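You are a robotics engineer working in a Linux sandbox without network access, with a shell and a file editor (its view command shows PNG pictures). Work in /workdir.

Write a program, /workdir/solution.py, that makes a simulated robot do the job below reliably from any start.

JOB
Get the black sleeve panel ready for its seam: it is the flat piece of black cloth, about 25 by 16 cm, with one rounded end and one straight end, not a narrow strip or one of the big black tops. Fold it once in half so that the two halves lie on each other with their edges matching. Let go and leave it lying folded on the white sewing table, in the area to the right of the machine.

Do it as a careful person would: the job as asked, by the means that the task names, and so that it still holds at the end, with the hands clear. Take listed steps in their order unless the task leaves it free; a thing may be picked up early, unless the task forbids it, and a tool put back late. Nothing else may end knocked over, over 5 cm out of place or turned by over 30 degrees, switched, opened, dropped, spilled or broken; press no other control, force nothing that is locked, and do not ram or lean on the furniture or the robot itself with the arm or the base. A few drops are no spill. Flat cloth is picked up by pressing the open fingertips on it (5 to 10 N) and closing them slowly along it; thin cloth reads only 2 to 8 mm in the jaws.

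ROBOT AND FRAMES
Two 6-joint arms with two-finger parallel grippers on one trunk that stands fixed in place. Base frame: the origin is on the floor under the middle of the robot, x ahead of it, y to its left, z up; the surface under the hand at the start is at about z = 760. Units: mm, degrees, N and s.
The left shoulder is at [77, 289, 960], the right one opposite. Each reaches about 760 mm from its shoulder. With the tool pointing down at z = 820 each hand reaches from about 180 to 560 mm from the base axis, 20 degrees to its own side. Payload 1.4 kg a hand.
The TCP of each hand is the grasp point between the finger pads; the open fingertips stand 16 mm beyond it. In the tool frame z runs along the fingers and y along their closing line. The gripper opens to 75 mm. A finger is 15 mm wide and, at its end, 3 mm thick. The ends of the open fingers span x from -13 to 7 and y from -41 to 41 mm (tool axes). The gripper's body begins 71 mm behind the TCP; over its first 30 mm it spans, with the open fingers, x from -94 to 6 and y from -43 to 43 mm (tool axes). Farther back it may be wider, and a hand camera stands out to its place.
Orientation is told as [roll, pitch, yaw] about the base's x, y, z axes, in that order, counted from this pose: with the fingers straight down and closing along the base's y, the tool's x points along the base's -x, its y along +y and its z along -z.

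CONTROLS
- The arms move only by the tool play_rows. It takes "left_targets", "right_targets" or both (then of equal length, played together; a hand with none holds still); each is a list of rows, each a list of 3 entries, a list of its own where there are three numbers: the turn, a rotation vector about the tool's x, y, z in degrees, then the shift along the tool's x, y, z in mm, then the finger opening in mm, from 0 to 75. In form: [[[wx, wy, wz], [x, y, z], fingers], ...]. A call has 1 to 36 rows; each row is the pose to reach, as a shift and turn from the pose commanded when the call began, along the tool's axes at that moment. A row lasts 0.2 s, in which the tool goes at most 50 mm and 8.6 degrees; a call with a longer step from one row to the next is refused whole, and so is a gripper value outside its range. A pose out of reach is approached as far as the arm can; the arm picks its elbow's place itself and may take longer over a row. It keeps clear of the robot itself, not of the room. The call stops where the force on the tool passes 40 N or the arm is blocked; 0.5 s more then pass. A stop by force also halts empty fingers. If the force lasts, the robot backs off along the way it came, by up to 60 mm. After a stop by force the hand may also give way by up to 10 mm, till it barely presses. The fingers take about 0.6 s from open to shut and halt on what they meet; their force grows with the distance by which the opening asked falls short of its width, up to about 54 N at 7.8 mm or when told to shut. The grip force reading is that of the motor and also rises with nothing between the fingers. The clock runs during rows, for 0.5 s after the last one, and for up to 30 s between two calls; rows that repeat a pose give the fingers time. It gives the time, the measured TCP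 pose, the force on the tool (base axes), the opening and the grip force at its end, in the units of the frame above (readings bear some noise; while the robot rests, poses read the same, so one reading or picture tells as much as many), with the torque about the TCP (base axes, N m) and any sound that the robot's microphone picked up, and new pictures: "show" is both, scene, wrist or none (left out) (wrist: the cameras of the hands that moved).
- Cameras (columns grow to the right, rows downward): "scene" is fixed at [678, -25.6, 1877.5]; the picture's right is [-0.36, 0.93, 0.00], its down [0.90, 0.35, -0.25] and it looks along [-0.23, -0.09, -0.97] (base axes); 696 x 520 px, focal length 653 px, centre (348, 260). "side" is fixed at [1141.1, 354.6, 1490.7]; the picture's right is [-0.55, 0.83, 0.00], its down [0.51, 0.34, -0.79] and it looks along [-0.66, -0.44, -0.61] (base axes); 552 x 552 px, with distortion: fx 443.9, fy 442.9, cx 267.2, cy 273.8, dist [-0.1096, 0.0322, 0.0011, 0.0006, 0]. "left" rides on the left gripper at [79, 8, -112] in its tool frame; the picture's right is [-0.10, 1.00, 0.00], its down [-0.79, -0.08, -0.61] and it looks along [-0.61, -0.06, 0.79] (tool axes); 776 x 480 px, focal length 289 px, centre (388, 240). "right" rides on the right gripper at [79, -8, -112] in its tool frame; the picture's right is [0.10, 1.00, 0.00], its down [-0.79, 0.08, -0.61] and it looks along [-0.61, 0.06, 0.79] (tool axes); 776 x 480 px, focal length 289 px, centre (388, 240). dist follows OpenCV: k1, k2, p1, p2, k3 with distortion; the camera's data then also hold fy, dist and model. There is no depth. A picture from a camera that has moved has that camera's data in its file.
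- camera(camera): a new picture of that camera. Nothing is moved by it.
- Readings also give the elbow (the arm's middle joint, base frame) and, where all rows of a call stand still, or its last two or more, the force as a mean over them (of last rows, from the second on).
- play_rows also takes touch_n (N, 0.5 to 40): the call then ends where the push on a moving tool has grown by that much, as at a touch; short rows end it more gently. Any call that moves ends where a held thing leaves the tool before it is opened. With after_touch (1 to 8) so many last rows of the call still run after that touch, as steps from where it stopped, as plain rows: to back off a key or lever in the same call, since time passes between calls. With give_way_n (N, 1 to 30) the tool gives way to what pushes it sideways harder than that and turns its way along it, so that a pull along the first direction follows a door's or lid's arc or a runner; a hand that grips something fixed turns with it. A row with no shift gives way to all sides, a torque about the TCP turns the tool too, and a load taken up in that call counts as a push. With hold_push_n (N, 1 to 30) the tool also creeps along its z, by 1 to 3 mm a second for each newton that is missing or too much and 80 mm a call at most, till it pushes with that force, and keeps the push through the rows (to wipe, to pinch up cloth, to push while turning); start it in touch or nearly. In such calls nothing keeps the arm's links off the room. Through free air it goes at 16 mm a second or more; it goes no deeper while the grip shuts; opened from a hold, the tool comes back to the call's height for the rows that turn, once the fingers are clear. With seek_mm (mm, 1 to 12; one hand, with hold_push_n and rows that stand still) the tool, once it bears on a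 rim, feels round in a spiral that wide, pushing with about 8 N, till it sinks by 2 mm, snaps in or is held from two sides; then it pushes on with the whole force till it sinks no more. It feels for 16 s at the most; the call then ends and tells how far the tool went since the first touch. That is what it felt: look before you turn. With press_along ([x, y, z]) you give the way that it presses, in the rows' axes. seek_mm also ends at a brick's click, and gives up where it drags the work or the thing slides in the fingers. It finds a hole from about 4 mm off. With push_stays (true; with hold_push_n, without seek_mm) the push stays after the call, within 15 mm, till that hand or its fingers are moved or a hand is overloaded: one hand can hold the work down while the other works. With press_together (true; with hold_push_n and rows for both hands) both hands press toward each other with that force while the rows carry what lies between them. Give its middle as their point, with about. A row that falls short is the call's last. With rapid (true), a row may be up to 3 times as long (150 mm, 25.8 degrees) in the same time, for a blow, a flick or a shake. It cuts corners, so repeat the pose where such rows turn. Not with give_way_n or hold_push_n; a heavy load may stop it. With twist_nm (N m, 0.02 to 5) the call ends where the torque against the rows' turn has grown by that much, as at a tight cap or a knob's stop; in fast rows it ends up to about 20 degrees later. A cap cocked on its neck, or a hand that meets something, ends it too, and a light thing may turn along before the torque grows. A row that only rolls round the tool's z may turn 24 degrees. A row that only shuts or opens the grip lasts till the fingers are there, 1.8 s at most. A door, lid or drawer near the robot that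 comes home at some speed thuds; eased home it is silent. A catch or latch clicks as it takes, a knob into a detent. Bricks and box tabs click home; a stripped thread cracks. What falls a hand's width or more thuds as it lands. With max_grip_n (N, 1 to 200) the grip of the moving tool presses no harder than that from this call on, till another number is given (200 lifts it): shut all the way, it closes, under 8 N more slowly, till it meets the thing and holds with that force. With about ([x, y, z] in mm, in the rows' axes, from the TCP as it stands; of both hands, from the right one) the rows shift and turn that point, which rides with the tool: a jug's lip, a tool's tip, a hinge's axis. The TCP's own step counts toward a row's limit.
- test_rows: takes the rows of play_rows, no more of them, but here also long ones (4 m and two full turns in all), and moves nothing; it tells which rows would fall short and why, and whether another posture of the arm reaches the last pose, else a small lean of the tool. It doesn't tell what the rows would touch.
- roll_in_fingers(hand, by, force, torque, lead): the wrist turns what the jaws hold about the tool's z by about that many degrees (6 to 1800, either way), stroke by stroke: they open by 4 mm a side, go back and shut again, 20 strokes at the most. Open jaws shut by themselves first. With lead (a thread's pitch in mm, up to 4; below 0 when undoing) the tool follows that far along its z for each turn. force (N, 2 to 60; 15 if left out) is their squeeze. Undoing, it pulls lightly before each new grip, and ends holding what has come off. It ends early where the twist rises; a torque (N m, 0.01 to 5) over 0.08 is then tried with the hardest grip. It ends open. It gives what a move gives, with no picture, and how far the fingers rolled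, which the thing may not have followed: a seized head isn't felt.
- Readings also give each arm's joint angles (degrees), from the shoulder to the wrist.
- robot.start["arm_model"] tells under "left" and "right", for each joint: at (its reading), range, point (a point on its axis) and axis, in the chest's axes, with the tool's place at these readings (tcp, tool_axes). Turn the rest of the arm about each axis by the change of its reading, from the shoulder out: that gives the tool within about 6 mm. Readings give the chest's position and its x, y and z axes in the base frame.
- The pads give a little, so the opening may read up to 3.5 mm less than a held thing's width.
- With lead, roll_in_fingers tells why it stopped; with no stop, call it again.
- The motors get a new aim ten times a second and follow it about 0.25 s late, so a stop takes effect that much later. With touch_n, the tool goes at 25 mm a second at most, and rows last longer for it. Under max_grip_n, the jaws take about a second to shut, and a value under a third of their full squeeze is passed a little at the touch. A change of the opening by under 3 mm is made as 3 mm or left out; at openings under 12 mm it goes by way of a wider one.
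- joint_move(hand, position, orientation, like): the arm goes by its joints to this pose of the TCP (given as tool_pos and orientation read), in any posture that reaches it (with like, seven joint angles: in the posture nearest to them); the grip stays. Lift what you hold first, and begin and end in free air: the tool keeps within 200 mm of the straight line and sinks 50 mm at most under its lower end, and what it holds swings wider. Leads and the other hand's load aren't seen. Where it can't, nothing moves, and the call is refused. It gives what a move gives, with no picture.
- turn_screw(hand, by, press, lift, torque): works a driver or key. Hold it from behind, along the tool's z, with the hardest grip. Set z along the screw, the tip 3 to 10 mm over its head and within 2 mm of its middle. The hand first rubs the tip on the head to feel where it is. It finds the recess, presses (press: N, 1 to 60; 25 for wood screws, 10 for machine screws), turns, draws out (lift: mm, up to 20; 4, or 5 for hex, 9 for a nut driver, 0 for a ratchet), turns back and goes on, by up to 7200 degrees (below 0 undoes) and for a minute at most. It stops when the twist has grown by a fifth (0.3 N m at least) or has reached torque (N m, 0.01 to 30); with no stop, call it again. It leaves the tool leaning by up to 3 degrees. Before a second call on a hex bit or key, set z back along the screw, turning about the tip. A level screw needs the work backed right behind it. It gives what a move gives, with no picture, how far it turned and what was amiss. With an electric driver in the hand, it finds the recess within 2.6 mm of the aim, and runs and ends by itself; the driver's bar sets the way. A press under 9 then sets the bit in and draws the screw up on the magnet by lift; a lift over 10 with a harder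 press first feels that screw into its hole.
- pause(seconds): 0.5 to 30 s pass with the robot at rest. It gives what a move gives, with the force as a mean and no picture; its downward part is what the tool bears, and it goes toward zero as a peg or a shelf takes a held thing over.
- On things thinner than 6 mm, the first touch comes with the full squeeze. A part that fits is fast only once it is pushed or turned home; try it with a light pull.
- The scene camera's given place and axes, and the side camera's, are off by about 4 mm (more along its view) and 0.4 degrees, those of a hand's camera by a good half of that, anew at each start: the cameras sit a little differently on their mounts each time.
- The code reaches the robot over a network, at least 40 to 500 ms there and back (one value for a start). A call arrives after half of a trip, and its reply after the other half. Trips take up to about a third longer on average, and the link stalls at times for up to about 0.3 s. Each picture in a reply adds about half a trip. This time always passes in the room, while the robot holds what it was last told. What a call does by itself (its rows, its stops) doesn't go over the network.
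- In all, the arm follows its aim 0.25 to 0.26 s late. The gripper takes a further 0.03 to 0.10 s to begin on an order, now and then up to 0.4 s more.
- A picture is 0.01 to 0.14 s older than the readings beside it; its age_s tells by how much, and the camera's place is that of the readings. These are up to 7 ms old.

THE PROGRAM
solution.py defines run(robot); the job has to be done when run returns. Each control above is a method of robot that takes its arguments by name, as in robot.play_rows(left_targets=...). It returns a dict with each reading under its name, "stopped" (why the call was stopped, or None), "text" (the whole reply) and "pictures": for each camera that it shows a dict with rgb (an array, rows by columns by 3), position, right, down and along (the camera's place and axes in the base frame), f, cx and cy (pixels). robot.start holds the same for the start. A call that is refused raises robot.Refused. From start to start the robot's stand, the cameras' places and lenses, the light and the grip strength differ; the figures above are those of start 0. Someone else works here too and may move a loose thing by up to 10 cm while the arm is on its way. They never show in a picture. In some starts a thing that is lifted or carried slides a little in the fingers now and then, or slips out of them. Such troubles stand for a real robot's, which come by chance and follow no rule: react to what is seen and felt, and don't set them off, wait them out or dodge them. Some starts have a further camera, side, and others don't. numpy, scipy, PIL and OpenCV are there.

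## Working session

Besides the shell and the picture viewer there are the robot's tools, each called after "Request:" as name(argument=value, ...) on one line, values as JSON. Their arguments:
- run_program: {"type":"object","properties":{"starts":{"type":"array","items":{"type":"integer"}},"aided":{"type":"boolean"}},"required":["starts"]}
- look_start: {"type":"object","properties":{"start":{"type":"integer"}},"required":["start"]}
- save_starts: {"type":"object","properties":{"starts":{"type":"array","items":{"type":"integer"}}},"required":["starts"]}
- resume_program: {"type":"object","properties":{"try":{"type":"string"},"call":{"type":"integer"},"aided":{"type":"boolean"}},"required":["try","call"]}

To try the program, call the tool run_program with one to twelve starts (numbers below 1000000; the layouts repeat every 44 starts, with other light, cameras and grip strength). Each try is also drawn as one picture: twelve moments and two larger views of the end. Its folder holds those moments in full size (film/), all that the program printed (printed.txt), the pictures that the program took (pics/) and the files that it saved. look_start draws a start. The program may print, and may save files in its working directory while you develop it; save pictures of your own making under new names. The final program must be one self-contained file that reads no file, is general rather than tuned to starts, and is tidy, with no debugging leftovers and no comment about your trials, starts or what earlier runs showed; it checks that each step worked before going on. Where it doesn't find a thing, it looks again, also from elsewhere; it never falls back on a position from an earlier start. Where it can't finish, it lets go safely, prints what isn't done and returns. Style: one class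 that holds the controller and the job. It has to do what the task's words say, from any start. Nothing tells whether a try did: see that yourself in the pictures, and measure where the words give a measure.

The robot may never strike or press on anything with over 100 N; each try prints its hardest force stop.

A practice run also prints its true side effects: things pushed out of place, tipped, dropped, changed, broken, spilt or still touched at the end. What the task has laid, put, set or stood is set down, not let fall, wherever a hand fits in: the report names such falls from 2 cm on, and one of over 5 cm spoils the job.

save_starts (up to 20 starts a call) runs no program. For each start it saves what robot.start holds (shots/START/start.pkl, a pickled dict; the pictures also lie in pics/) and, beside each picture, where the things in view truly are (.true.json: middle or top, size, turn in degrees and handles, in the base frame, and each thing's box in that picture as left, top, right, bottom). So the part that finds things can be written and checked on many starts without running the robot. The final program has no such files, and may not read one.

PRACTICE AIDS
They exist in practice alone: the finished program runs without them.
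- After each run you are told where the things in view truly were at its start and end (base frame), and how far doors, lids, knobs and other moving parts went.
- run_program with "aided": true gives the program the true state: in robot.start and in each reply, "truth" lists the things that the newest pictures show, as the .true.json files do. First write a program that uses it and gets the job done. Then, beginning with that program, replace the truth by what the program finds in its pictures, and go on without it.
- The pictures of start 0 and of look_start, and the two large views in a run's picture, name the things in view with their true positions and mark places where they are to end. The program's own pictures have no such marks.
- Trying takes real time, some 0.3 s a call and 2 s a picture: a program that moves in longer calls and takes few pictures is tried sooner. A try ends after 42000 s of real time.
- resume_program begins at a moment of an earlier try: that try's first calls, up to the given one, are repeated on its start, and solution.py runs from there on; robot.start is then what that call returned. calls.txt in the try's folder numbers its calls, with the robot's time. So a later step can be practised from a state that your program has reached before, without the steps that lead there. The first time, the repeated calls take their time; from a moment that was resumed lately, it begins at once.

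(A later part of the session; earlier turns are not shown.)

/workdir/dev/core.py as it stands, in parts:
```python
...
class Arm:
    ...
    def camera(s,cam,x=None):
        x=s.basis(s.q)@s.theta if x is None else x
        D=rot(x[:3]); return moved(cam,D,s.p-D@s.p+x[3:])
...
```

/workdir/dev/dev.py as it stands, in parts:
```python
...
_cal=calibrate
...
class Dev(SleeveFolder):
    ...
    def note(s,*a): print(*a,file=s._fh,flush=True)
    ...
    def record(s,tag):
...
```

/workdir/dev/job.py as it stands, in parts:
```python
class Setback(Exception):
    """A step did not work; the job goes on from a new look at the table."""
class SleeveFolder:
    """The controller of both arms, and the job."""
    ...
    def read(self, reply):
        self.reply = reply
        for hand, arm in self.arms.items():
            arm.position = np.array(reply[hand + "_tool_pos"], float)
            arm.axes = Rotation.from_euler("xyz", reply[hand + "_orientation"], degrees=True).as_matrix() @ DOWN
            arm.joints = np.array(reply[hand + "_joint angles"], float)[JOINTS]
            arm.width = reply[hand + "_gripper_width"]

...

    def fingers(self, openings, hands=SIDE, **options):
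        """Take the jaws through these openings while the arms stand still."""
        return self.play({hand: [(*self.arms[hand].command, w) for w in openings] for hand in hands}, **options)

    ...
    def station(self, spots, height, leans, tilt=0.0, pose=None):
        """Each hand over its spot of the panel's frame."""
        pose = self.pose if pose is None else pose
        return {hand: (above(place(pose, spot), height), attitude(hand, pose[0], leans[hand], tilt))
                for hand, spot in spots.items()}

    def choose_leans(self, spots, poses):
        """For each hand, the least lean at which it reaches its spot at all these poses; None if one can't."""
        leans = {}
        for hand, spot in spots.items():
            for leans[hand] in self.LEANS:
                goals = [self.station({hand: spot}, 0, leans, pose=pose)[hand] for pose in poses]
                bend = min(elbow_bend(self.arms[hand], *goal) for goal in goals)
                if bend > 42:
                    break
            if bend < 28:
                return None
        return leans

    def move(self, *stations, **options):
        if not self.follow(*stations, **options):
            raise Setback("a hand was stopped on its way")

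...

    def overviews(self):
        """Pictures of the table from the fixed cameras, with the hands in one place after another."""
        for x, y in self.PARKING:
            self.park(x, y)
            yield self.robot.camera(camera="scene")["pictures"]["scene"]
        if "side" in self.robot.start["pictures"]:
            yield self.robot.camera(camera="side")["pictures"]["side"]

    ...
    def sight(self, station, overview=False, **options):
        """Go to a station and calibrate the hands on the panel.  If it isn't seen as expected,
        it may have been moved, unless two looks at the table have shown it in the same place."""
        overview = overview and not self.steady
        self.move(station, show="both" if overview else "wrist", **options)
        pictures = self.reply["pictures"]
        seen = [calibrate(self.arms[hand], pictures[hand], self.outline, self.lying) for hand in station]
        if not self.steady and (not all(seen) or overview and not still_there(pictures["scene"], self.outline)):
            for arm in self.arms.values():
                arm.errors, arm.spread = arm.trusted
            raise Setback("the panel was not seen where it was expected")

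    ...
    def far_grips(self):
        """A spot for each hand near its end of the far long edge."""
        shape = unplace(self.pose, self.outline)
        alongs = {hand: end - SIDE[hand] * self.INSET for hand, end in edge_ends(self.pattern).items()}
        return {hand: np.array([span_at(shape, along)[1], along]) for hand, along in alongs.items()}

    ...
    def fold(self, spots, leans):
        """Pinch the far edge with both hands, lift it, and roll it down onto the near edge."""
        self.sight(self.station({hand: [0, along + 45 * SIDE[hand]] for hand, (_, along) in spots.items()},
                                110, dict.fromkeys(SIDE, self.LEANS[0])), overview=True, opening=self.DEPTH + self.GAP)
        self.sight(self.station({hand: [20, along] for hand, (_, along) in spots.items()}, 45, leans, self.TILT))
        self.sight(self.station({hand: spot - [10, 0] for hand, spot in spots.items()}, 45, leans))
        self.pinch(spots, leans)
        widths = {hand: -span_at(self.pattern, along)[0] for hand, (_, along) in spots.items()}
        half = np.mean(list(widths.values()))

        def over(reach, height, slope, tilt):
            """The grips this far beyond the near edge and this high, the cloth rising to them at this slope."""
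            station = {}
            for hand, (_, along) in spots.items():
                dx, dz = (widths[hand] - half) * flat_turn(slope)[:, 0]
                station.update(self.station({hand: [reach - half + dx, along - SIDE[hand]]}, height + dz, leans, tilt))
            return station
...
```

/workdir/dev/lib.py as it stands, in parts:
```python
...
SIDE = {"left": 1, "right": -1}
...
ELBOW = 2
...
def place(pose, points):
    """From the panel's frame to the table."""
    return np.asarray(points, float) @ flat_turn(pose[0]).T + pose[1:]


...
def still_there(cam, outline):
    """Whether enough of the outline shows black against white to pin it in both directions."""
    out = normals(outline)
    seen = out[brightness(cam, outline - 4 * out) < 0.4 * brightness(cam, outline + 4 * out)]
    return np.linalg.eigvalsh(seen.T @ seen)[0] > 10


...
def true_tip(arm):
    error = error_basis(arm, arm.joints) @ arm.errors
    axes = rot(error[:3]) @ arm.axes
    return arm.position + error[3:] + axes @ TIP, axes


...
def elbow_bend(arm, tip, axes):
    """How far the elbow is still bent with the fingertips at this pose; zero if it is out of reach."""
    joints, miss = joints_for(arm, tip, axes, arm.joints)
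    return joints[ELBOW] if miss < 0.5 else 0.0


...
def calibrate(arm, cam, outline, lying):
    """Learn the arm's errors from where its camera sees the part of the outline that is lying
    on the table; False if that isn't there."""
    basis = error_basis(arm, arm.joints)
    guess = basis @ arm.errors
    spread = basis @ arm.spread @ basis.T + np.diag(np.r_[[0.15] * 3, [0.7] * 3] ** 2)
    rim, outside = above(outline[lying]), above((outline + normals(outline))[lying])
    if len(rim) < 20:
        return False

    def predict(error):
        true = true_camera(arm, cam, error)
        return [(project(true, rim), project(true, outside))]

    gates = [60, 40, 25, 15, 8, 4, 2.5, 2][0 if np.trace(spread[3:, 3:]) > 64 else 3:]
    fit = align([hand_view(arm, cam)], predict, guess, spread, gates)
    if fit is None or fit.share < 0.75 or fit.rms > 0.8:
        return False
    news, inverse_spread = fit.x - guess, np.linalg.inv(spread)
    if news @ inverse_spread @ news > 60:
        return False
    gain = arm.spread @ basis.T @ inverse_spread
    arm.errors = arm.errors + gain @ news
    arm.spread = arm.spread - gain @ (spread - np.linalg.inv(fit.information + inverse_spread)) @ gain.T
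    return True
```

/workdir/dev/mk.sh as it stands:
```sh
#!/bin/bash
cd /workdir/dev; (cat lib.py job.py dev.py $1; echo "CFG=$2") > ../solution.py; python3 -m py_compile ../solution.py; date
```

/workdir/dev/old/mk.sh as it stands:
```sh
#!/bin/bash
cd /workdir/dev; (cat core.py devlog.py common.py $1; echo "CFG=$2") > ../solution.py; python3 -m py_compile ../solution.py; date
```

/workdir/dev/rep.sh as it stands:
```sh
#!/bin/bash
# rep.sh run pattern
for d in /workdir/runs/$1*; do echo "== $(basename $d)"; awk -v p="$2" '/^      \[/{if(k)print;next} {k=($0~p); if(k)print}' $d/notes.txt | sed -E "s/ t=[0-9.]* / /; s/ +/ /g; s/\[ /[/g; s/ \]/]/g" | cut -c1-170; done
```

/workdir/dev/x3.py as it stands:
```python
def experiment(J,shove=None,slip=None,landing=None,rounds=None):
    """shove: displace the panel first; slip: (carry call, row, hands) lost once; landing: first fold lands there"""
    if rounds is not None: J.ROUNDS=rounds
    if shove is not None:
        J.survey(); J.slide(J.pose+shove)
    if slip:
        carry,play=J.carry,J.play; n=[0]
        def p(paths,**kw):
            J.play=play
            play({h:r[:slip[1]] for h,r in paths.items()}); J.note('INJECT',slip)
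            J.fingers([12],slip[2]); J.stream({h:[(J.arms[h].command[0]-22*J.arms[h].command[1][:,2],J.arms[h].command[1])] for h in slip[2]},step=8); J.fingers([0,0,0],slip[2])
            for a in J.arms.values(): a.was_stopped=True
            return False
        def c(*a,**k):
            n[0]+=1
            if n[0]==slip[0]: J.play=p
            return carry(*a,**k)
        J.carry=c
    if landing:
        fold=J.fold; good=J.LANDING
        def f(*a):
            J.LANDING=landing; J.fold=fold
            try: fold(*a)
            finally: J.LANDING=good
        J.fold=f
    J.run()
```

```bash
cd /workdir/dev && cat dev.py; cat t16.py; head -30 ../runs/016_start13/calls.txt | cut -c1-200; python3 t16.py 016_start13 left 0 14
```

```text
import pickle,os,sys,json,traceback
np.set_printoptions(precision=1,suppress=True,linewidth=220)
START=int(os.path.basename(os.getcwd()).split('start')[-1].split('_')[0]) if 'start' in os.getcwd() else 0
_al=align; FIT=None
def align(*a):
    global FIT
    FIT=_al(*a); return FIT
_cal=calibrate
def calibrate(arm,*a):
    ok=_cal(arm,*a); f=FIT
    J.note('  cal',ok,f and f"share {f.share:.2f} rms {f.rms:.2f}")
    return ok
_st=still_there
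def still_there(cam,o):
    ok=_st(cam,o); J.note('  still',ok); return ok
class Dev(SleeveFolder):
    def __init__(s,robot):
        s._fh=open('notes.txt','w'); s._log=[]; super().__init__(robot)
    def note(s,*a): print(*a,file=s._fh,flush=True)
    def play(s,paths,**kw):
        f=sys._getframe(1); names=[]
        while f and f.f_code.co_name!='run':
            if f.f_code.co_name not in ('stream','follow','move','advance','overviews','find_outline'): names.append(f.f_code.co_name)
            f=f.f_back
        ok=super().play(paths,**kw); s.record('.'.join(names[::-1][-2:])); return ok
    def record(s,tag):
        r=s.reply
        s._log.append((tag,dict(r),{h:dict(vars(a)) for h,a in s.arms.items()},dict(pose=s.pose,pattern=s.pattern,outline=s.outline,home=s.home)))
        t=f"#{len(s._log)} {tag} t={r['clock']} {(r['stopped'] or '')[:70]}"
        for h,a in s.arms.items():
            tip,R=true_tip(a); t+=f" |{h[0]} {tip} Fz {r[h+'_wrist_force'][2]:.0f} w {a.width} g {r[h+'_gripper_force']:.0f}"
        p=[x for x in r.get('truth',[]) if 'sleeve' in x['name']]
        if p and 'own_corners' in p[0]:
            c=np.array(p[0]['own_corners']).astype(int); c[:,2]-=760; u=f"{c.tolist()} top {p[0]['top_z']-760:.0f} open {p[0]['lies_open']}".replace(', ',',')
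            if u!=getattr(s,'_u',''): t+='\n      '+u
            s._u=u
        s.note(t)
    def track(s,*a):
        ok=super().track(*a); f=FIT; s.note('  track',ok,f and f"{f.x} share {f.share:.2f} rms {f.rms:.2f}"); return ok
    def survey(s):
        r=super().survey(); s.note('  SURVEY',r,s.pose,'area',round(area(s.outline)/area(s.pattern),3),'lying',None if s.lying is None else round(s.lying.mean(),2)); return r
    def overviews(s):
        for p in super().overviews():
            s._log[-1][1]['pictures']=dict(scene=p); yield p
    def let_go(s):
        if sys.exc_info()[1]: s.note('SETBACK',sys.exc_info()[1])
        super().let_go()
    def dump(s): pickle.dump((s.robot.start,s._log),open('log.pkl','wb'))
def run(robot):
    global J
    J=Dev(robot); cfg=dict(CFG.get(START,CFG.get('*',{})))
    for k in list(cfg):
        if k.isupper(): setattr(J,k,cfg.pop(k))
    try: experiment(J,**cfg)
    except Exception: J.note(traceback.format_exc()); print(traceback.format_exc().splitlines()[-1])
    J.dump()
import pickle,sys,numpy as np
exec(open('lib.py').read())
np.set_printoptions(precision=2,suppress=True,linewidth=200)
st,L=pickle.load(open(f'/workdir/runs/{sys.argv[1]}/log.pkl','rb'))
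for i in range(int(sys.argv[3]),int(sys.argv[4])):
    tag,r,arms,s=L[i-1]; a=SimpleNamespace(**arms[sys.argv[2]])
    j=inverse(a,*a.command,a.joints)[0]
    print(i,tag,r['clock'],'cmd-read',a.command[0]-a.position,'lag',j-a.joints,'joints',a.joints,'F',r[sys.argv[2]+'_wrist_force'],'model',forward(a,a.joints)[0]-a.position)
1 2.6 s play_rows
2 2.8 s camera
3 7.7 s play_rows
4 10.2 s play_rows
5 12.9 s play_rows
6 14.7 s play_rows
7 16.8 s play_rows
8 20.4 s play_rows
9 20.4 s camera
10 25.3 s play_rows
11 27.8 s play_rows
12 30.3 s play_rows
13 32.1 s play_rows
14 33.2 s play_rows
15 34.1 s play_rows
16 37.2 s play_rows
17 39.8 s play_rows
18 41.1 s play_rows
19 42.1 s play_rows
20 43.5 s play_rows
21 44.9 s play_rows
22 47.2 s play_rows
23 48.8 s play_rows
24 50.4 s play_rows
25 51.9 s play_rows
26 55.5 s play_rows
27 56.3 s joint_move
28 57.1 s joint_move
29 57.2 s camera
30 62.2 s play_rows
0 survey.park 101.9 cmd-read [ 1.53 -0.38  1.  ] lag [ 0.47  0.27 -0.4   0.19  0.23  0.39] joints [-33.3  -9.7 118.8  71.8  90.3 -33.1] F [2.0, -0.8, -0.7] model [ 0.03 -0.03  0.09]
1 survey.park 2.6 cmd-read [-0.29  0.48 -0.16] lag [-0.43  0.43 -0.32  0.29 -0.48 -0.67] joints [-34.4 -10.2 121.6  67.7  90.2 -34.2] F [0.5, 0.1, 2.6] model [-0.3  -0.09 -0.06]
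2 fold.sight 7.7 cmd-read [ 0.44 -3.48 -2.05] lag [ 0.3   0.95 -1.06  0.57 -0.41 -0.41] joints [ 23.4  42.   68.2  58.5  67.2 -64.2] F [-9.9, 4.0, -1.5] model [0.56 0.33 0.43]
3 fold.sight 10.2 cmd-read [-1.68  0.07 -4.84] lag [ 0.19  0.56  0.12 -0.17  0.23 -0.18] joints [ 31.7  33.6 121.9 -28.3  79.3 -68.2] F [0.8, 0.0, 1.5] model [ 0.13  0.07 -0.06]
4 fold.sight 12.9 cmd-read [0.05 1.   1.83] lag [-0.22 -0.85  1.35 -0.77 -0.32  0.  ] joints [ 22.2  70.9  31.8  65.4  57.9 -63.7] F [10.7, -3.7, -0.8] model [-0.36 -0.14 -0.1 ]
5 pinch.sight 14.7 cmd-read [ 0.64  0.55 -6.12] lag [-0.23  1.97 -2.42  1.19 -0.53 -0.37] joints [ 21.7  74.2  32.8  62.5  57.2 -64.1] F [-4.3, 1.8, 1.3] model [ 0.51 -0.28  0.47]
6 survey.park 16.8 cmd-read [-1.16  0.17  5.61] lag [ 0.05 -0.35 -0.6   0.84  0.08  0.42] joints [ 21.6  70.5  22.6  73.6  57.1 -63.4] F [4.6, -0.8, 0.7] model [ 0.14  0.07 -0.02]
7 survey.park 20.4 cmd-read [1.36 0.05 4.94] lag [ 0.26 -0.48 -0.92  0.78 -0.   -0.08] joints [-35.1  -9.3 122.2  67.2  90.4 -34.3] F [0.2, -1.3, -1.4] model [-0.29 -0.12 -0.39]
8 fold.sight 25.3 cmd-read [-0.17 -2.85 -2.55] lag [ 0.19  0.73 -0.73  0.26 -0.5  -0.2 ] joints [ 23.5  42.2  67.9  58.8  67.3 -64.4] F [-6.0, 3.0, -0.8] model [-0.24  0.49 -0.39]
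9 fold.sight 27.8 cmd-read [-2.42 -0.34 -4.03] lag [ 0.3   0.48  0.33 -0.4   0.37 -0.08] joints [ 31.6  33.7 121.6 -28.   79.2 -68.3] F [0.6, -0.4, 3.0] model [ 0.17 -0.14  0.65]
10 fold.sight 30.3 cmd-read [ 2.27 -0.67 -1.56] lag [-0.13 -0.76  2.13 -2.12 -0.51  0.1 ] joints [ 22.1  71.1  30.4  67.1  58.1 -63.8] F [-0.9, -0.9, -0.5] model [0.45 0.34 0.26]
11 pinch.sight 32.1 cmd-read [1.94 0.32 4.03] lag [-0.21 -2.36  4.   -2.36 -0.35 -0.14] joints [ 21.8  82.1  18.   70.7  56.8 -63.8] F [-0.2, 0.1, -0.1] model [-0.17 -0.   -0.04]
12 pinch.settle 33.2 cmd-read [-7.68  4.36 -5.18] lag [-0.16  0.36  0.25  1.72 -0.04  0.08] joints [ 21.5  74.6  31.1  61.8  56.5 -64.5] F [7.1, -2.7, -0.5] model [ 0.26 -0.22  0.17]
13 pinch.settle 34.1 cmd-read [ 0.16  2.11 -0.75] lag [-0.16 -1.32  2.81 -1.62  0.33  0.47] joints [ 21.5  79.3  23.9  69.3  56.8 -64.5] F [9.1, -3.8, -1.9] model [ 0.05 -0.29  0.04]
```

```bash
cd /workdir/dev && cat > t20.py <<'E'
import pickle,sys,glob,numpy as np
exec(open('lib.py').read()); exec(open('job.py').read())
np.set_printoptions(precision=0,suppress=True,linewidth=200)
for d in sorted(glob.glob('/workdir/runs/01[2-6]*')):
    try: st,L=pickle.load(open(d+'/log.pkl','rb'))
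    except Exception as e: continue
    J=SleeveFolder(SimpleNamespace(start=st))
    if J.home is None: print(d,'no home'); continue
    J.pose=J.home.copy(); J.outline=place(J.pose,J.pattern)
    spots=J.far_grips(); out=[]
    for h in SIDE:
        out.append(np.array([elbow_bend(J.arms[h],*J.station({h:spots[h]},z,{h:l})[h]) for z in (0,45) for l in (25,30,35,40)]))
    print(d[14:],J.home,*out)
E
python3 t20.py
```

```text
012_start28 [  0. 480. -25.] [ 0. 31. 42. 49.  0. 22. 35. 44.] [55. 59. 62. 64. 50. 54. 58. 60.]
/workdir/runs/012_start29 no home
012_start30 [ -0. 427. -61.] [51. 58. 65. 70. 45. 54. 61. 67.] [84. 86. 87. 88. 81. 83. 84. 86.]
012_start31 [ -0. 481. -28.] [ 0. 26. 38. 46.  0.  0. 31. 41.] [56. 59. 62. 64. 51. 55. 58. 61.]
/workdir/runs/013_start29 no home
013_start30 [ -0. 427. -61.] [51. 58. 65. 70. 45. 54. 61. 67.] [84. 86. 87. 88. 81. 83. 84. 86.]
014_start32 [  0. 424. -16.] [64. 69. 73. 77. 60. 65. 70. 74.] [81. 84. 86. 88. 77. 80. 83. 85.]
014_start33 [  0. 423. -19.] [64. 70. 74. 78. 60. 66. 71. 75.] [82. 84. 87. 89. 78. 81. 84. 86.]
/workdir/runs/014_start35 no home
/workdir/runs/014_start36 no home
/workdir/runs/014_start38 no home
014_start39 [ -1. 431. -22.] [59. 64. 69. 73. 54. 60. 66. 70.] [80. 83. 85. 87. 76. 79. 82. 84.]
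/workdir/runs/015_start29 no home
015_start32 [  0. 424. -16.] [64. 69. 73. 77. 60. 65. 70. 74.] [81. 84. 86. 88. 77. 80. 83. 85.]
015_start39 [ -1. 431. -22.] [59. 64. 69. 73. 54. 60. 66. 70.] [80. 83. 85. 87. 76. 79. 82. 84.]
015_start40 [ -0. 428. -20.] [61. 66. 71. 75. 57. 63. 68. 72.] [80. 83. 85. 88. 77. 80. 83. 85.]
016_start10 [  0. 482. -15.] [ 0. 33. 42. 49.  0. 22. 36. 45.] [53. 57. 60. 63. 47. 52. 56. 59.]
016_start13 [  0. 483. -13.] [ 0. 31. 41. 48.  0. 22. 34. 43.] [52. 56. 60. 62. 47. 51. 56. 59.]
/workdir/runs/016_start41 no home
/workdir/runs/016_start42 no home
/workdir/runs/016_start43 no home
016_start7 [ -0. 484. -26.] [ 0. 22. 36. 44.  0.  0. 26. 39.] [54. 58. 61. 63. 49. 53. 57. 60.]
```

```bash
cd /workdir/dev && mkdir -p old/v4 && cp lib.py job.py dev.py old/v4/ && python3 - <<'E'
s=open('job.py').read()
s=s.replace('''    def fingers(self, openings''','''    def rest(self):
        """Wait till the arms have stopped swinging."""
        for _ in range(6):
            before = np.array([arm.position for arm in self.arms.values()])
            self.read(self.robot.pause(seconds=0.5))
            if np.abs(before - [arm.position for arm in self.arms.values()]).max() < 0.5:
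                return

    def fingers(self, openings''')
s=s.replace('''    def overviews(self):
''','''    def picture(self, camera):
        return self.robot.camera(camera=camera)["pictures"][camera]

    def overviews(self):
''')
s=s.replace('''yield self.robot.camera(camera="scene")["pictures"]["scene"]''','''yield self.picture("scene")''')
s=s.replace('''yield self.robot.camera(camera="side")["pictures"]["side"]''','''yield self.picture("side")''')
s=s.replace('''        overview = overview and not self.steady
        self.move(station, show="both" if overview else "wrist", **options)
        pictures = self.reply["pictures"]
        seen = [calibrate(self.arms[hand], pictures[hand], self.outline, self.lying) for hand in station]
        if not self.steady and (not all(seen) or overview and not still_there(pictures["scene"], self.outline)):
''','''        self.move(station, **options)
        self.rest()
        seen = [calibrate(self.arms[hand], self.picture(hand), self.outline, self.lying) for hand in station]
        if not self.steady and (not all(seen) or overview and not still_there(self.picture("scene"), self.outline)):
''')
s=s.replace('''        self.sight(self.station({hand: spot - [10, 0] for hand, spot in spots.items()}, 45, leans))
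''','''        self.sight(self.station({hand: spot - [18, 0] for hand, spot in spots.items()}, 40, leans), step=15, turn=5)
''')
s=s.replace("if bend < 28:","if bend < 33:")
open('job.py','w').write(s)
s=open('lib.py').read()
s=s.replace("[0 if np.trace(spread[3:, 3:]) > 64 else 3:]","[0 if np.trace(spread[3:, 3:]) > 64 else 2:]")
open('lib.py','w').write(s)
s=open('dev.py').read()
s=s.replace('''    def track(s,*a):''','''    def rest(s):
        t=s.reply['clock']; p={h:a.position for h,a in s.arms.items()}; super().rest(); s.record('rest')
        s.note('  rest',round(s.reply['clock']-t,1),*[a.position-p[h] for h,a in s.arms.items()],'elbow',*[a.joints[ELBOW] for a in s.arms.values()])
    def picture(s,c):
        p=super().picture(c); s._log[-1][1]['pictures']=dict(s._log[-1][1].get('pictures') or {},**{c:p}); return p
    def track(s,*a):''')
s=s.replace('''    def overviews(s):
        for p in super().overviews():
            s._log[-1][1]['pictures']=dict(scene=p); yield p
''','')
s=s.replace('''    ok=_cal(arm,*a); f=FIT
    J.note('  cal',ok,f and f"share {f.share:.2f} rms {f.rms:.2f}")''','''    t=true_tip(arm)[0]; ok=_cal(arm,*a); f=FIT
    J.note('  cal',ok,f and f"share {f.share:.2f} rms {f.rms:.2f}",true_tip(arm)[0]-t)''')
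open('dev.py','w').write(s)
E
./mk.sh x3.py "{'*':{}}"
```

```text
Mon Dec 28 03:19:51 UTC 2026
```

Request:
run_program(starts=[13,7,10,31], aided=true)

```text
start 13: the program ran to its end; ended at 54 s after 36 calls; force stops 0; side effects: none; picture: runs/017_start13/film.png
truly, at the start (base frame, mm): cut sleeve panel middle [480.0, -20.0, 761.0], its own corners [[414.0, -132.0, 761.0], [545.0, -131.0, 761.0], [559.0, 43.0, 761.0], [406.0, 50.0, 761.0]], 100% lying open; sewing table wing top [620.0, -20.0, 760.0], turned -90.0 degrees; feather trim middle [488.0, 280.0, 761.0], its own corners [[470.0, 409.0, 761.0], [470.0, 151.0, 761.0], [500.0, 149.0, 761.0], [500.0, 411.0, 761.0]], 100% lying open; iron heat dial middle [625.0, -420.0, 848.0], turned to 0.0 degrees (shut 0.0, open 270.0); feather trim middle [558.0, 275.0, 761.0], its own corners [[545.0, 401.0, 761.0], [550.0, 148.0, 761.0], [580.0, 152.0, 761.0], [575.0, 399.0, 761.0]], 100% lying open; iron cord middle [671.0, -326.0, 769.0]; iron middle [610.0, -420.0, 845.0], turned 0.0 degrees; silicone iron rest middle [610.0, -420.0, 764.0], turned -90.0 degrees; handwheel middle [565.0, 458.0, 910.0], turned to 0.0 degrees (shut 0.0, open 360.0)
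truly, at the end (base frame, mm): cut sleeve panel middle [511.0, -27.0, 762.0], its own corners [[481.0, -138.0, 761.0], [485.0, -132.0, 768.0], [481.0, 37.0, 770.0], [479.0, 44.0, 761.0]], 54% lying open; sewing table wing top [620.0, -20.0, 760.0], turned -90.0 degrees; handwheel middle [565.0, 458.0, 910.0], turned to 0.0 degrees (shut 0.0, open 360.0); feather trim middle [488.0, 280.0, 761.0], its own corners [[470.0, 409.0, 761.0], [470.0, 151.0, 761.0], [500.0, 149.0, 761.0], [500.0, 411.0, 761.0]], 100% lying open; bobbin winder latch middle [570.0, 570.0, 993.0], turned to 0.0 degrees (shut 0.0, open 26.0); winder spindle middle [565.0, 600.0, 985.0], turned to 0.0 degrees (shut 0.0, open 360.0); feather trim middle [558.0, 275.0, 761.0], its own corners [[545.0, 401.0, 761.0], [550.0, 148.0, 761.0], [580.0, 152.0, 761.0], [575.0, 399.0, 761.0]], 100% lying open; iron heat dial middle [625.0, -420.0, 848.0], turned to 0.0 degrees (shut 0.0, open 270.0)
truly, parts that move: iron heat dial turns from 0 (shut) to 270 (open) degrees: 0 at the start, 0 to 0 on the way, 0 at the end; handwheel turns from 0 (shut) to 360 (open) degrees: 0 at the start, 0 to 0 on the way, 0 at the end; reverse lever turns from 0 (shut) to 24 (open) degrees: -0 at the start, -0 to -0 on the way, -0 at the end; stitch length dial turns from -90 (shut) to 90 (open) degrees: 0 at the start, 0 to 0 on the way, 0 at the end; bobbin winder latch turns from 0 (shut) to 26 (open) degrees: 0 at the start, 0 to 0 on the way, 0 at the end; winder spindle turns from 0 (shut) to 360 (open) degrees: 0 at the start, 0 to 0 on the way, 0 at the end; side table isolator turns from 0 (shut) to 90 (open) degrees: 90 at the start, 90 to 90 on the way, 90 at the end
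The sleeve panel lies folded in half on the table.

start 7: the program ran to its end; ended at 51 s after 32 calls; force stops 0; side effects: none; picture: runs/017_start7/film.png
truly, at the start (base frame, mm): cut sleeve panel middle [480.0, -20.0, 761.0], its own corners [[414.0, -132.0, 761.0], [545.0, -131.0, 761.0], [559.0, 43.0, 761.0], [406.0, 51.0, 761.0]], 100% lying open; sewing table wing top [620.0, -20.0, 760.0], turned -90.0 degrees; feather trim middle [488.0, 280.0, 761.0], its own corners [[470.0, 409.0, 761.0], [470.0, 151.0, 761.0], [500.0, 149.0, 761.0], [500.0, 411.0, 761.0]], 100% lying open; feather trim middle [558.0, 275.0, 761.0], its own corners [[545.0, 401.0, 761.0], [550.0, 148.0, 761.0], [580.0, 152.0, 761.0], [575.0, 399.0, 761.0]], 100% lying open; table drawer middle [342.0, -50.0, 636.0], slid to 0.0 (shut 0.0, open 280.0); handwheel middle [565.0, 458.0, 910.0], turned to 0.0 degrees (shut 0.0, open 360.0); lint brush middle [680.0, 207.0, 765.0], turned -82.0 degrees
truly, at the end (base frame, mm): cut sleeve panel middle [503.0, -25.0, 763.0], its own corners [[475.0, -135.0, 761.0], [484.0, -132.0, 769.0], [472.0, 38.0, 769.0], [471.0, 46.0, 761.0]], 53% lying open; sewing table wing top [620.0, -20.0, 760.0], turned -90.0 degrees; handwheel middle [565.0, 458.0, 910.0], turned to 0.0 degrees (shut 0.0, open 360.0); feather trim middle [488.0, 280.0, 761.0], its own corners [[470.0, 409.0, 761.0], [470.0, 151.0, 761.0], [500.0, 149.0, 761.0], [500.0, 411.0, 761.0]], 100% lying open; feather trim middle [558.0, 275.0, 761.0], its own corners [[545.0, 401.0, 761.0], [550.0, 148.0, 761.0], [580.0, 152.0, 761.0], [575.0, 399.0, 761.0]], 100% lying open; iron heat dial middle [625.0, -420.0, 848.0], turned to 0.0 degrees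 (shut 0.0, open 270.0)
truly, parts that move: table drawer slides from 0 (shut) to 280 (open) mm: 0 at the start, 0 to 0 on the way, 0 at the end; handwheel turns from 0 (shut) to 360 (open) degrees: 0 at the start, 0 to 0 on the way, 0 at the end; reverse lever turns from 0 (shut) to 24 (open) degrees: -0 at the start, -0 to -0 on the way, -0 at the end; iron heat dial turns from 0 (shut) to 270 (open) degrees: 0 at the start, 0 to 0 on the way, 0 at the end; side table isolator turns from 0 (shut) to 90 (open) degrees: 90 at the start, 90 to 90 on the way, 90 at the end
The sleeve panel lies folded in half on the table.

start 10: the program ran to its end; ended at 55 s after 34 calls; force stops 0; side effects: none; picture: runs/017_start10/film.png
truly, at the start (base frame, mm): cut sleeve panel middle [480.0, -20.0, 761.0], its own corners [[414.0, -132.0, 761.0], [545.0, -131.0, 761.0], [559.0, 43.0, 761.0], [406.0, 50.0, 761.0]], 100% lying open; sewing table wing top [620.0, -20.0, 760.0], turned -90.0 degrees; feather trim middle [488.0, 280.0, 761.0], its own corners [[470.0, 409.0, 761.0], [470.0, 151.0, 761.0], [500.0, 149.0, 761.0], [500.0, 411.0, 761.0]], 100% lying open; table drawer middle [342.0, -50.0, 636.0], slid to 0.0 (shut 0.0, open 280.0); feather trim middle [558.0, 275.0, 761.0], its own corners [[545.0, 401.0, 761.0], [550.0, 148.0, 761.0], [580.0, 152.0, 761.0], [575.0, 399.0, 761.0]], 100% lying open; handwheel middle [565.0, 458.0, 910.0], turned to 0.0 degrees (shut 0.0, open 360.0); power switch middle [501.0, 542.0, 936.0], turned to 14.0 degrees (shut -14.0, open 14.0)
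truly, at the end (base frame, mm): cut sleeve panel middle [500.0, -25.0, 763.0], its own corners [[473.0, -136.0, 761.0], [480.0, -131.0, 769.0], [470.0, 38.0, 769.0], [467.0, 46.0, 761.0]], 55% lying open; sewing table wing top [620.0, -20.0, 760.0], turned -90.0 degrees; reverse lever middle [481.0, 550.0, 816.0], turned to -0.0 degrees (shut 0.0, open 24.0); handwheel middle [565.0, 458.0, 910.0], turned to 0.0 degrees (shut 0.0, open 360.0); feather trim middle [488.0, 280.0, 761.0], its own corners [[470.0, 409.0, 761.0], [470.0, 151.0, 761.0], [500.0, 149.0, 761.0], [500.0, 411.0, 761.0]], 100% lying open; bobbin winder latch middle [570.0, 570.0, 993.0], turned to 0.0 degrees (shut 0.0, open 26.0); winder spindle middle [565.0, 600.0, 985.0], turned to 0.0 degrees (shut 0.0, open 360.0); feather trim middle [558.0, 275.0, 761.0], its own corners [[545.0, 401.0, 761.0], [550.0, 148.0, 761.0], [580.0, 152.0, 761.0], [575.0, 399.0, 761.0]], 100% lying open; iron heat dial middle [625.0, -420.0, 848.0], turned to 0.0 degrees (shut 0.0, open 270.0)
truly, parts that move: table drawer slides from 0 (shut) to 280 (open) mm: 0 at the start, 0 to 0 on the way, 0 at the end; handwheel turns from 0 (shut) to 360 (open) degrees: 0 at the start, 0 to 0 on the way, 0 at the end; power switch turns from -14 (shut) to 14 (open) degrees: 14 at the start, 14 to 14 on the way, 14 at the end; reverse lever turns from 0 (shut) to 24 (open) degrees: -0 at the start, -0 to -0 on the way, -0 at the end; needle lamp button slides from 0 (shut) to 3 (open) mm: -0 at the start, -0 to -0 on the way, -0 at the end; stitch length dial turns from -90 (shut) to 90 (open) degrees: 0 at the start, 0 to 0 on the way, 0 at the end; bobbin winder latch turns from 0 (shut) to 26 (open) degrees: 0 at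 the start, 0 to 0 on the way, 0 at the end; winder spindle turns from 0 (shut) to 360 (open) degrees: 0 at the start, 0 to 0 on the way, 0 at the end
The sleeve panel lies folded in half on the table.

start 31: the program ran to its end; ended at 64 s after 35 calls; force stops 0; side effects: none; picture: runs/017_start31/film.png
truly, at the start (base frame, mm): cut sleeve panel middle [480.0, -20.0, 761.0], its own corners [[414.0, -132.0, 761.0], [545.0, -131.0, 761.0], [559.0, 43.0, 761.0], [406.0, 51.0, 761.0]], 100% lying open; sewing table wing top [620.0, -20.0, 760.0], turned -90.0 degrees; feather trim middle [488.0, 280.0, 761.0], its own corners [[470.0, 409.0, 761.0], [470.0, 151.0, 761.0], [500.0, 149.0, 761.0], [500.0, 411.0, 761.0]], 100% lying open; feather trim middle [558.0, 275.0, 761.0], its own corners [[545.0, 401.0, 761.0], [550.0, 148.0, 761.0], [580.0, 152.0, 761.0], [575.0, 399.0, 761.0]], 100% lying open; handwheel middle [565.0, 458.0, 910.0], turned to 0.0 degrees (shut 0.0, open 360.0); table drawer middle [342.0, -50.0, 636.0], slid to 0.0 (shut 0.0, open 280.0); lint brush middle [680.0, 207.0, 765.0], turned -82.0 degrees; empty bobbin middle [644.0, 380.0, 768.0], turned -90.0 degrees; reverse lever middle [481.0, 550.0, 816.0], turned to -0.0 degrees (shut 0.0, open 24.0); bobbin middle [674.0, 346.0, 768.0], turned -90.0 degrees; bobbin tray middle [660.0, 380.0, 767.0], turned -90.0 degrees; empty bobbin middle [644.0, 414.0, 768.0], turned -90.0 degrees; stitch length dial middle [503.0, 570.0, 858.0], turned to 0.0 degrees (shut -90.0, open 90.0); bobbin winder latch middle [569.0, 570.0, 993.0], turned to 0.0 degrees (shut 0.0, open 26.0); bobbin middle [677.0, 410.0, 768.0], turned -90.0 degrees
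truly, at the end (base frame, mm): cut sleeve panel middle [503.0, -25.0, 762.0], its own corners [[481.0, -138.0, 761.0], [488.0, -133.0, 770.0], [469.0, 36.0, 768.0], [467.0, 44.0, 761.0]], 54% lying open; sewing table wing top [620.0, -20.0, 760.0], turned -90.0 degrees; reverse lever middle [481.0, 550.0, 816.0], turned to -0.0 degrees (shut 0.0, open 24.0); handwheel middle [565.0, 458.0, 910.0], turned to 0.0 degrees (shut 0.0, open 360.0); feather trim middle [488.0, 280.0, 761.0], its own corners [[470.0, 409.0, 761.0], [470.0, 151.0, 761.0], [500.0, 149.0, 761.0], [500.0, 411.0, 761.0]], 100% lying open; bobbin winder latch middle [569.0, 570.0, 993.0], turned to 0.0 degrees (shut 0.0, open 26.0); winder spindle middle [565.0, 600.0, 985.0], turned to 0.0 degrees (shut 0.0, open 360.0); iron heat dial middle [625.0, -420.0, 848.0], turned to 0.0 degrees (shut 0.0, open 270.0); feather trim middle [558.0, 275.0, 761.0], its own corners [[545.0, 401.0, 761.0], [550.0, 148.0, 761.0], [580.0, 152.0, 761.0], [575.0, 399.0, 761.0]], 100% lying open; iron middle [610.0, -420.0, 845.0], turned 0.0 degrees; silicone iron rest middle [610.0, -420.0, 764.0], turned -90.0 degrees
truly, parts that move: handwheel turns from 0 (shut) to 360 (open) degrees: 0 at the start, 0 to 0 on the way, 0 at the end; table drawer slides from 0 (shut) to 280 (open) mm: 0 at the start, 0 to 0 on the way, 0 at the end; reverse lever turns from 0 (shut) to 24 (open) degrees: -0 at the start, -0 to -0 on the way, -0 at the end; stitch length dial turns from -90 (shut) to 90 (open) degrees: 0 at the start, 0 to 0 on the way, 0 at the end; bobbin winder latch turns from 0 (shut) to 26 (open) degrees: 0 at the start, 0 to 0 on the way, 0 at the end; winder spindle turns from 0 (shut) to 360 (open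) degrees: 0 at the start, 0 to 0 on the way, 0 at the end; iron heat dial turns from 0 (shut) to 270 (open) degrees: 0 at the start, 0 to 0 on the way, 0 at the end; side table isolator turns from 0 (shut) to 90 (open) degrees: 90 at the start, 90 to 90 on the way, 90 at the end
The sleeve panel lies folded in half on the table.
```

```bash
cd /workdir/dev && ./rep.sh 017 '^  (SURVEY|cal|rest|track)|SETBACK' | cut -c1-120
```

```text
== 017_start10
 SURVEY flat [0.3 482.5 -15.4] area 1.0 lying 1.0
 rest 1.1 [0. 0. 0.1] [0. 0.1 0.4] elbow 69.3 75.2
 cal True share 1.00 rms 0.21 [5.2 14.5 -4.1]
 cal True share 1.00 rms 0.17 [4.3 6.7 -3.1]
 rest 1.1 [-0.1 -0.1 0.1] [-0.1 0. 0.] elbow 126.1 132.6
 cal True share 1.00 rms 0.43 [0.3 0.3 -1.3]
 cal True share 1.00 rms 0.28 [2.7 0.2 -2.8]
 rest 2.2 [0.1 0. 0.] [0.6 0. -0.4] elbow 57.8 65.9
 cal True share 1.00 rms 0.35 [-1.1 -1.7 0.8]
 cal True share 1.00 rms 0.23 [-0.5 1.2 1.3]
 rest 1.1 [0.1 0.1 0.1] [0. 0. -0.1] elbow 46.0 56.2
 cal True share 1.00 rms 0.37 [-0.5 -0.3 0.3]
 cal True share 0.99 rms 0.27 [-0.1 0.5 0.4]
 track None [1.4 544.3 -19.5] share 0.90 rms 0.54
 track None [-0.1 540.8 -20.3] share 0.99 rms 0.42
 SURVEY folded [-0.1 540.8 -20.3] area 0.475 lying 1.0
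== 017_start13
 SURVEY flat [0. 483.4 -13.3] area 1.0 lying 1.0
 rest 1.1 [-0.1 -0.3 0.2] [0. 0.1 0.1] elbow 67.7 75.5
 cal True share 1.00 rms 0.17 [-0.2 1. -1.8]
 cal True share 1.00 rms 0.22 [1.6 6.5 -2.8]
 rest 1.1 [-0.1 0. -0.1] [0. 0.1 -0.1] elbow 121.9 131.9
 cal True share 1.00 rms 0.29 [2. -0.3 -1.3]
 cal True share 1.00 rms 0.28 [2.5 0.2 -2.5]
 rest 1.1 [0.1 0. -0.1] [0.1 0. 0.] elbow 42.6 63.1
 cal True share 0.99 rms 0.23 [-1.8 -1.4 0.6]
 cal True share 1.00 rms 0.29 [-0.5 1.5 0.4]
 rest 2.3 [3.8 -1.5 1.2] [0. -0.2 -0.2] elbow 22.3 53.5
 cal True share 0.99 rms 0.24 [-2.1 0.4 -0.]
 cal True share 0.99 rms 0.29 [-0.3 0.6 0.2]
 track None [0.6 556. -17.8] share 0.90 rms 0.74
 track None [-1.4 553.3 -19.9] share 0.99 rms 0.78
 SURVEY folded [-1.4 553.3 -19.9] area 0.479 lying 1.0
== 017_start31
 SURVEY flat [-0.1 481.5 -27.8] area 1.0 lying 1.0
 rest 2.7 [-0.5 -0.5 -0.3] [0.1 0.1 0.] elbow 63.9 78.0
 cal True share 1.00 rms 0.23 [3.3 -2.5 -2.5]
 cal True share 1.00 rms 0.14 [-4.6 -11.6 -6.8]
 rest 1.3 [-0.1 0. -0.2] [-0.1 0. -0.1] elbow 124.6 132.0
 cal True share 1.00 rms 0.44 [0.5 0.3 -0.7]
 cal True share 1.00 rms 0.22 [2.9 1. -1.2]
 rest 1.4 [0.1 0.1 0.] [0. 0. 0.] elbow 53.2 63.2
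 cal True share 0.99 rms 0.33 [-0.8 -1.8 0.7]
 cal True share 1.00 rms 0.22 [-1.2 1.3 0.4]
 rest 1.4 [0.1 0. 0.] [0.1 -0.1 -0.1] elbow 42.7 51.5
 cal True share 0.99 rms 0.35 [-0.2 -0.6 0.4]
 cal True share 0.99 rms 0.25 [-0.4 0.6 0.4]
 track None [2.9 546.2 -30.7] share 0.94 rms 0.86
 track None [2.2 543.8 -30.8] share 0.99 rms 0.41
 SURVEY folded [2.2 543.8 -30.8] area 0.48 lying 1.0
== 017_start7
 SURVEY flat [-0.2 484.3 -25.8] area 1.0 lying 1.0
 rest 1.1 [0. -0.1 0.] [0. 0.1 0.] elbow 65.6 76.5
 cal True share 1.00 rms 0.19 [4.2 2. -3.2]
 cal True share 0.99 rms 0.18 [1.4 -4. -3.9]
 rest 1.0 [-0.1 0. -0.1] [0. 0. 0.1] elbow 124.8 133.1
 cal True share 1.00 rms 0.36 [0.7 0.5 -1.8]
 cal True share 1.00 rms 0.24 [3.1 -0.8 -2.4]
 rest 1.1 [0. 0. 0.1] [0. -0.1 -0.2] elbow 53.8 65.9
 cal True share 0.99 rms 0.23 [-0.6 -2. 0.9]
 cal True share 1.00 rms 0.29 [-0.6 1.1 0.6]
 rest 1.1 [0.1 0.1 0.1] [0. 0. 0.] elbow 41.6 57.8
 cal True share 1.00 rms 0.31 [-0.3 -0.3 0.3]
 cal True share 0.99 rms 0.29 [-0.3 0.5 0.2]
 track None [0.6 549.1 -30.7] share 0.90 rms 0.64
 track None [-1.7 546.6 -30.8] share 0.99 rms 0.47
 SURVEY folded [-1.7 546.6 -30.8] area 0.48 lying 1.0
```

View /workdir/runs/017_start31/film.png

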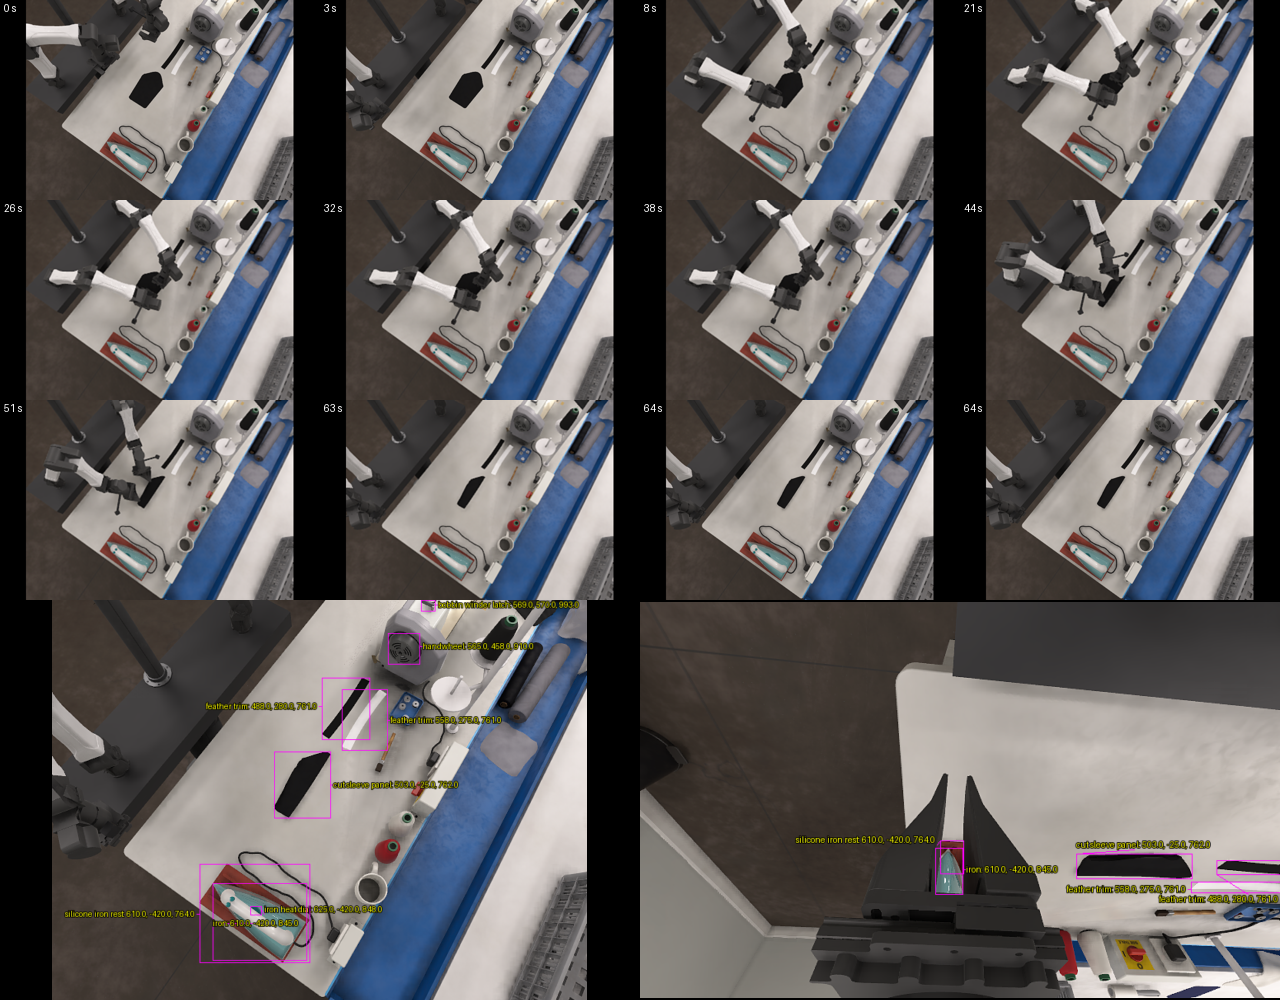

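```bash
cd /workdir/dev && python3 - <<'E'
s=open('job.py').read()
s=s.replace('''45, leans, self.TILT))
        self.sight(self.station({hand: spot - [18, 0]''','''45, leans, self.TILT))
        leans = self.choose_leans(spots, [self.pose])
        if not leans:
            raise Setback("the far edge proves to be out of reach")
        self.sight(self.station({hand: spot - [18, 0]''')
open('job.py','w').write(s)
E
./mk.sh x3.py "{'*':{}}"
```

```text
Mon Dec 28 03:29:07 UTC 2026
```

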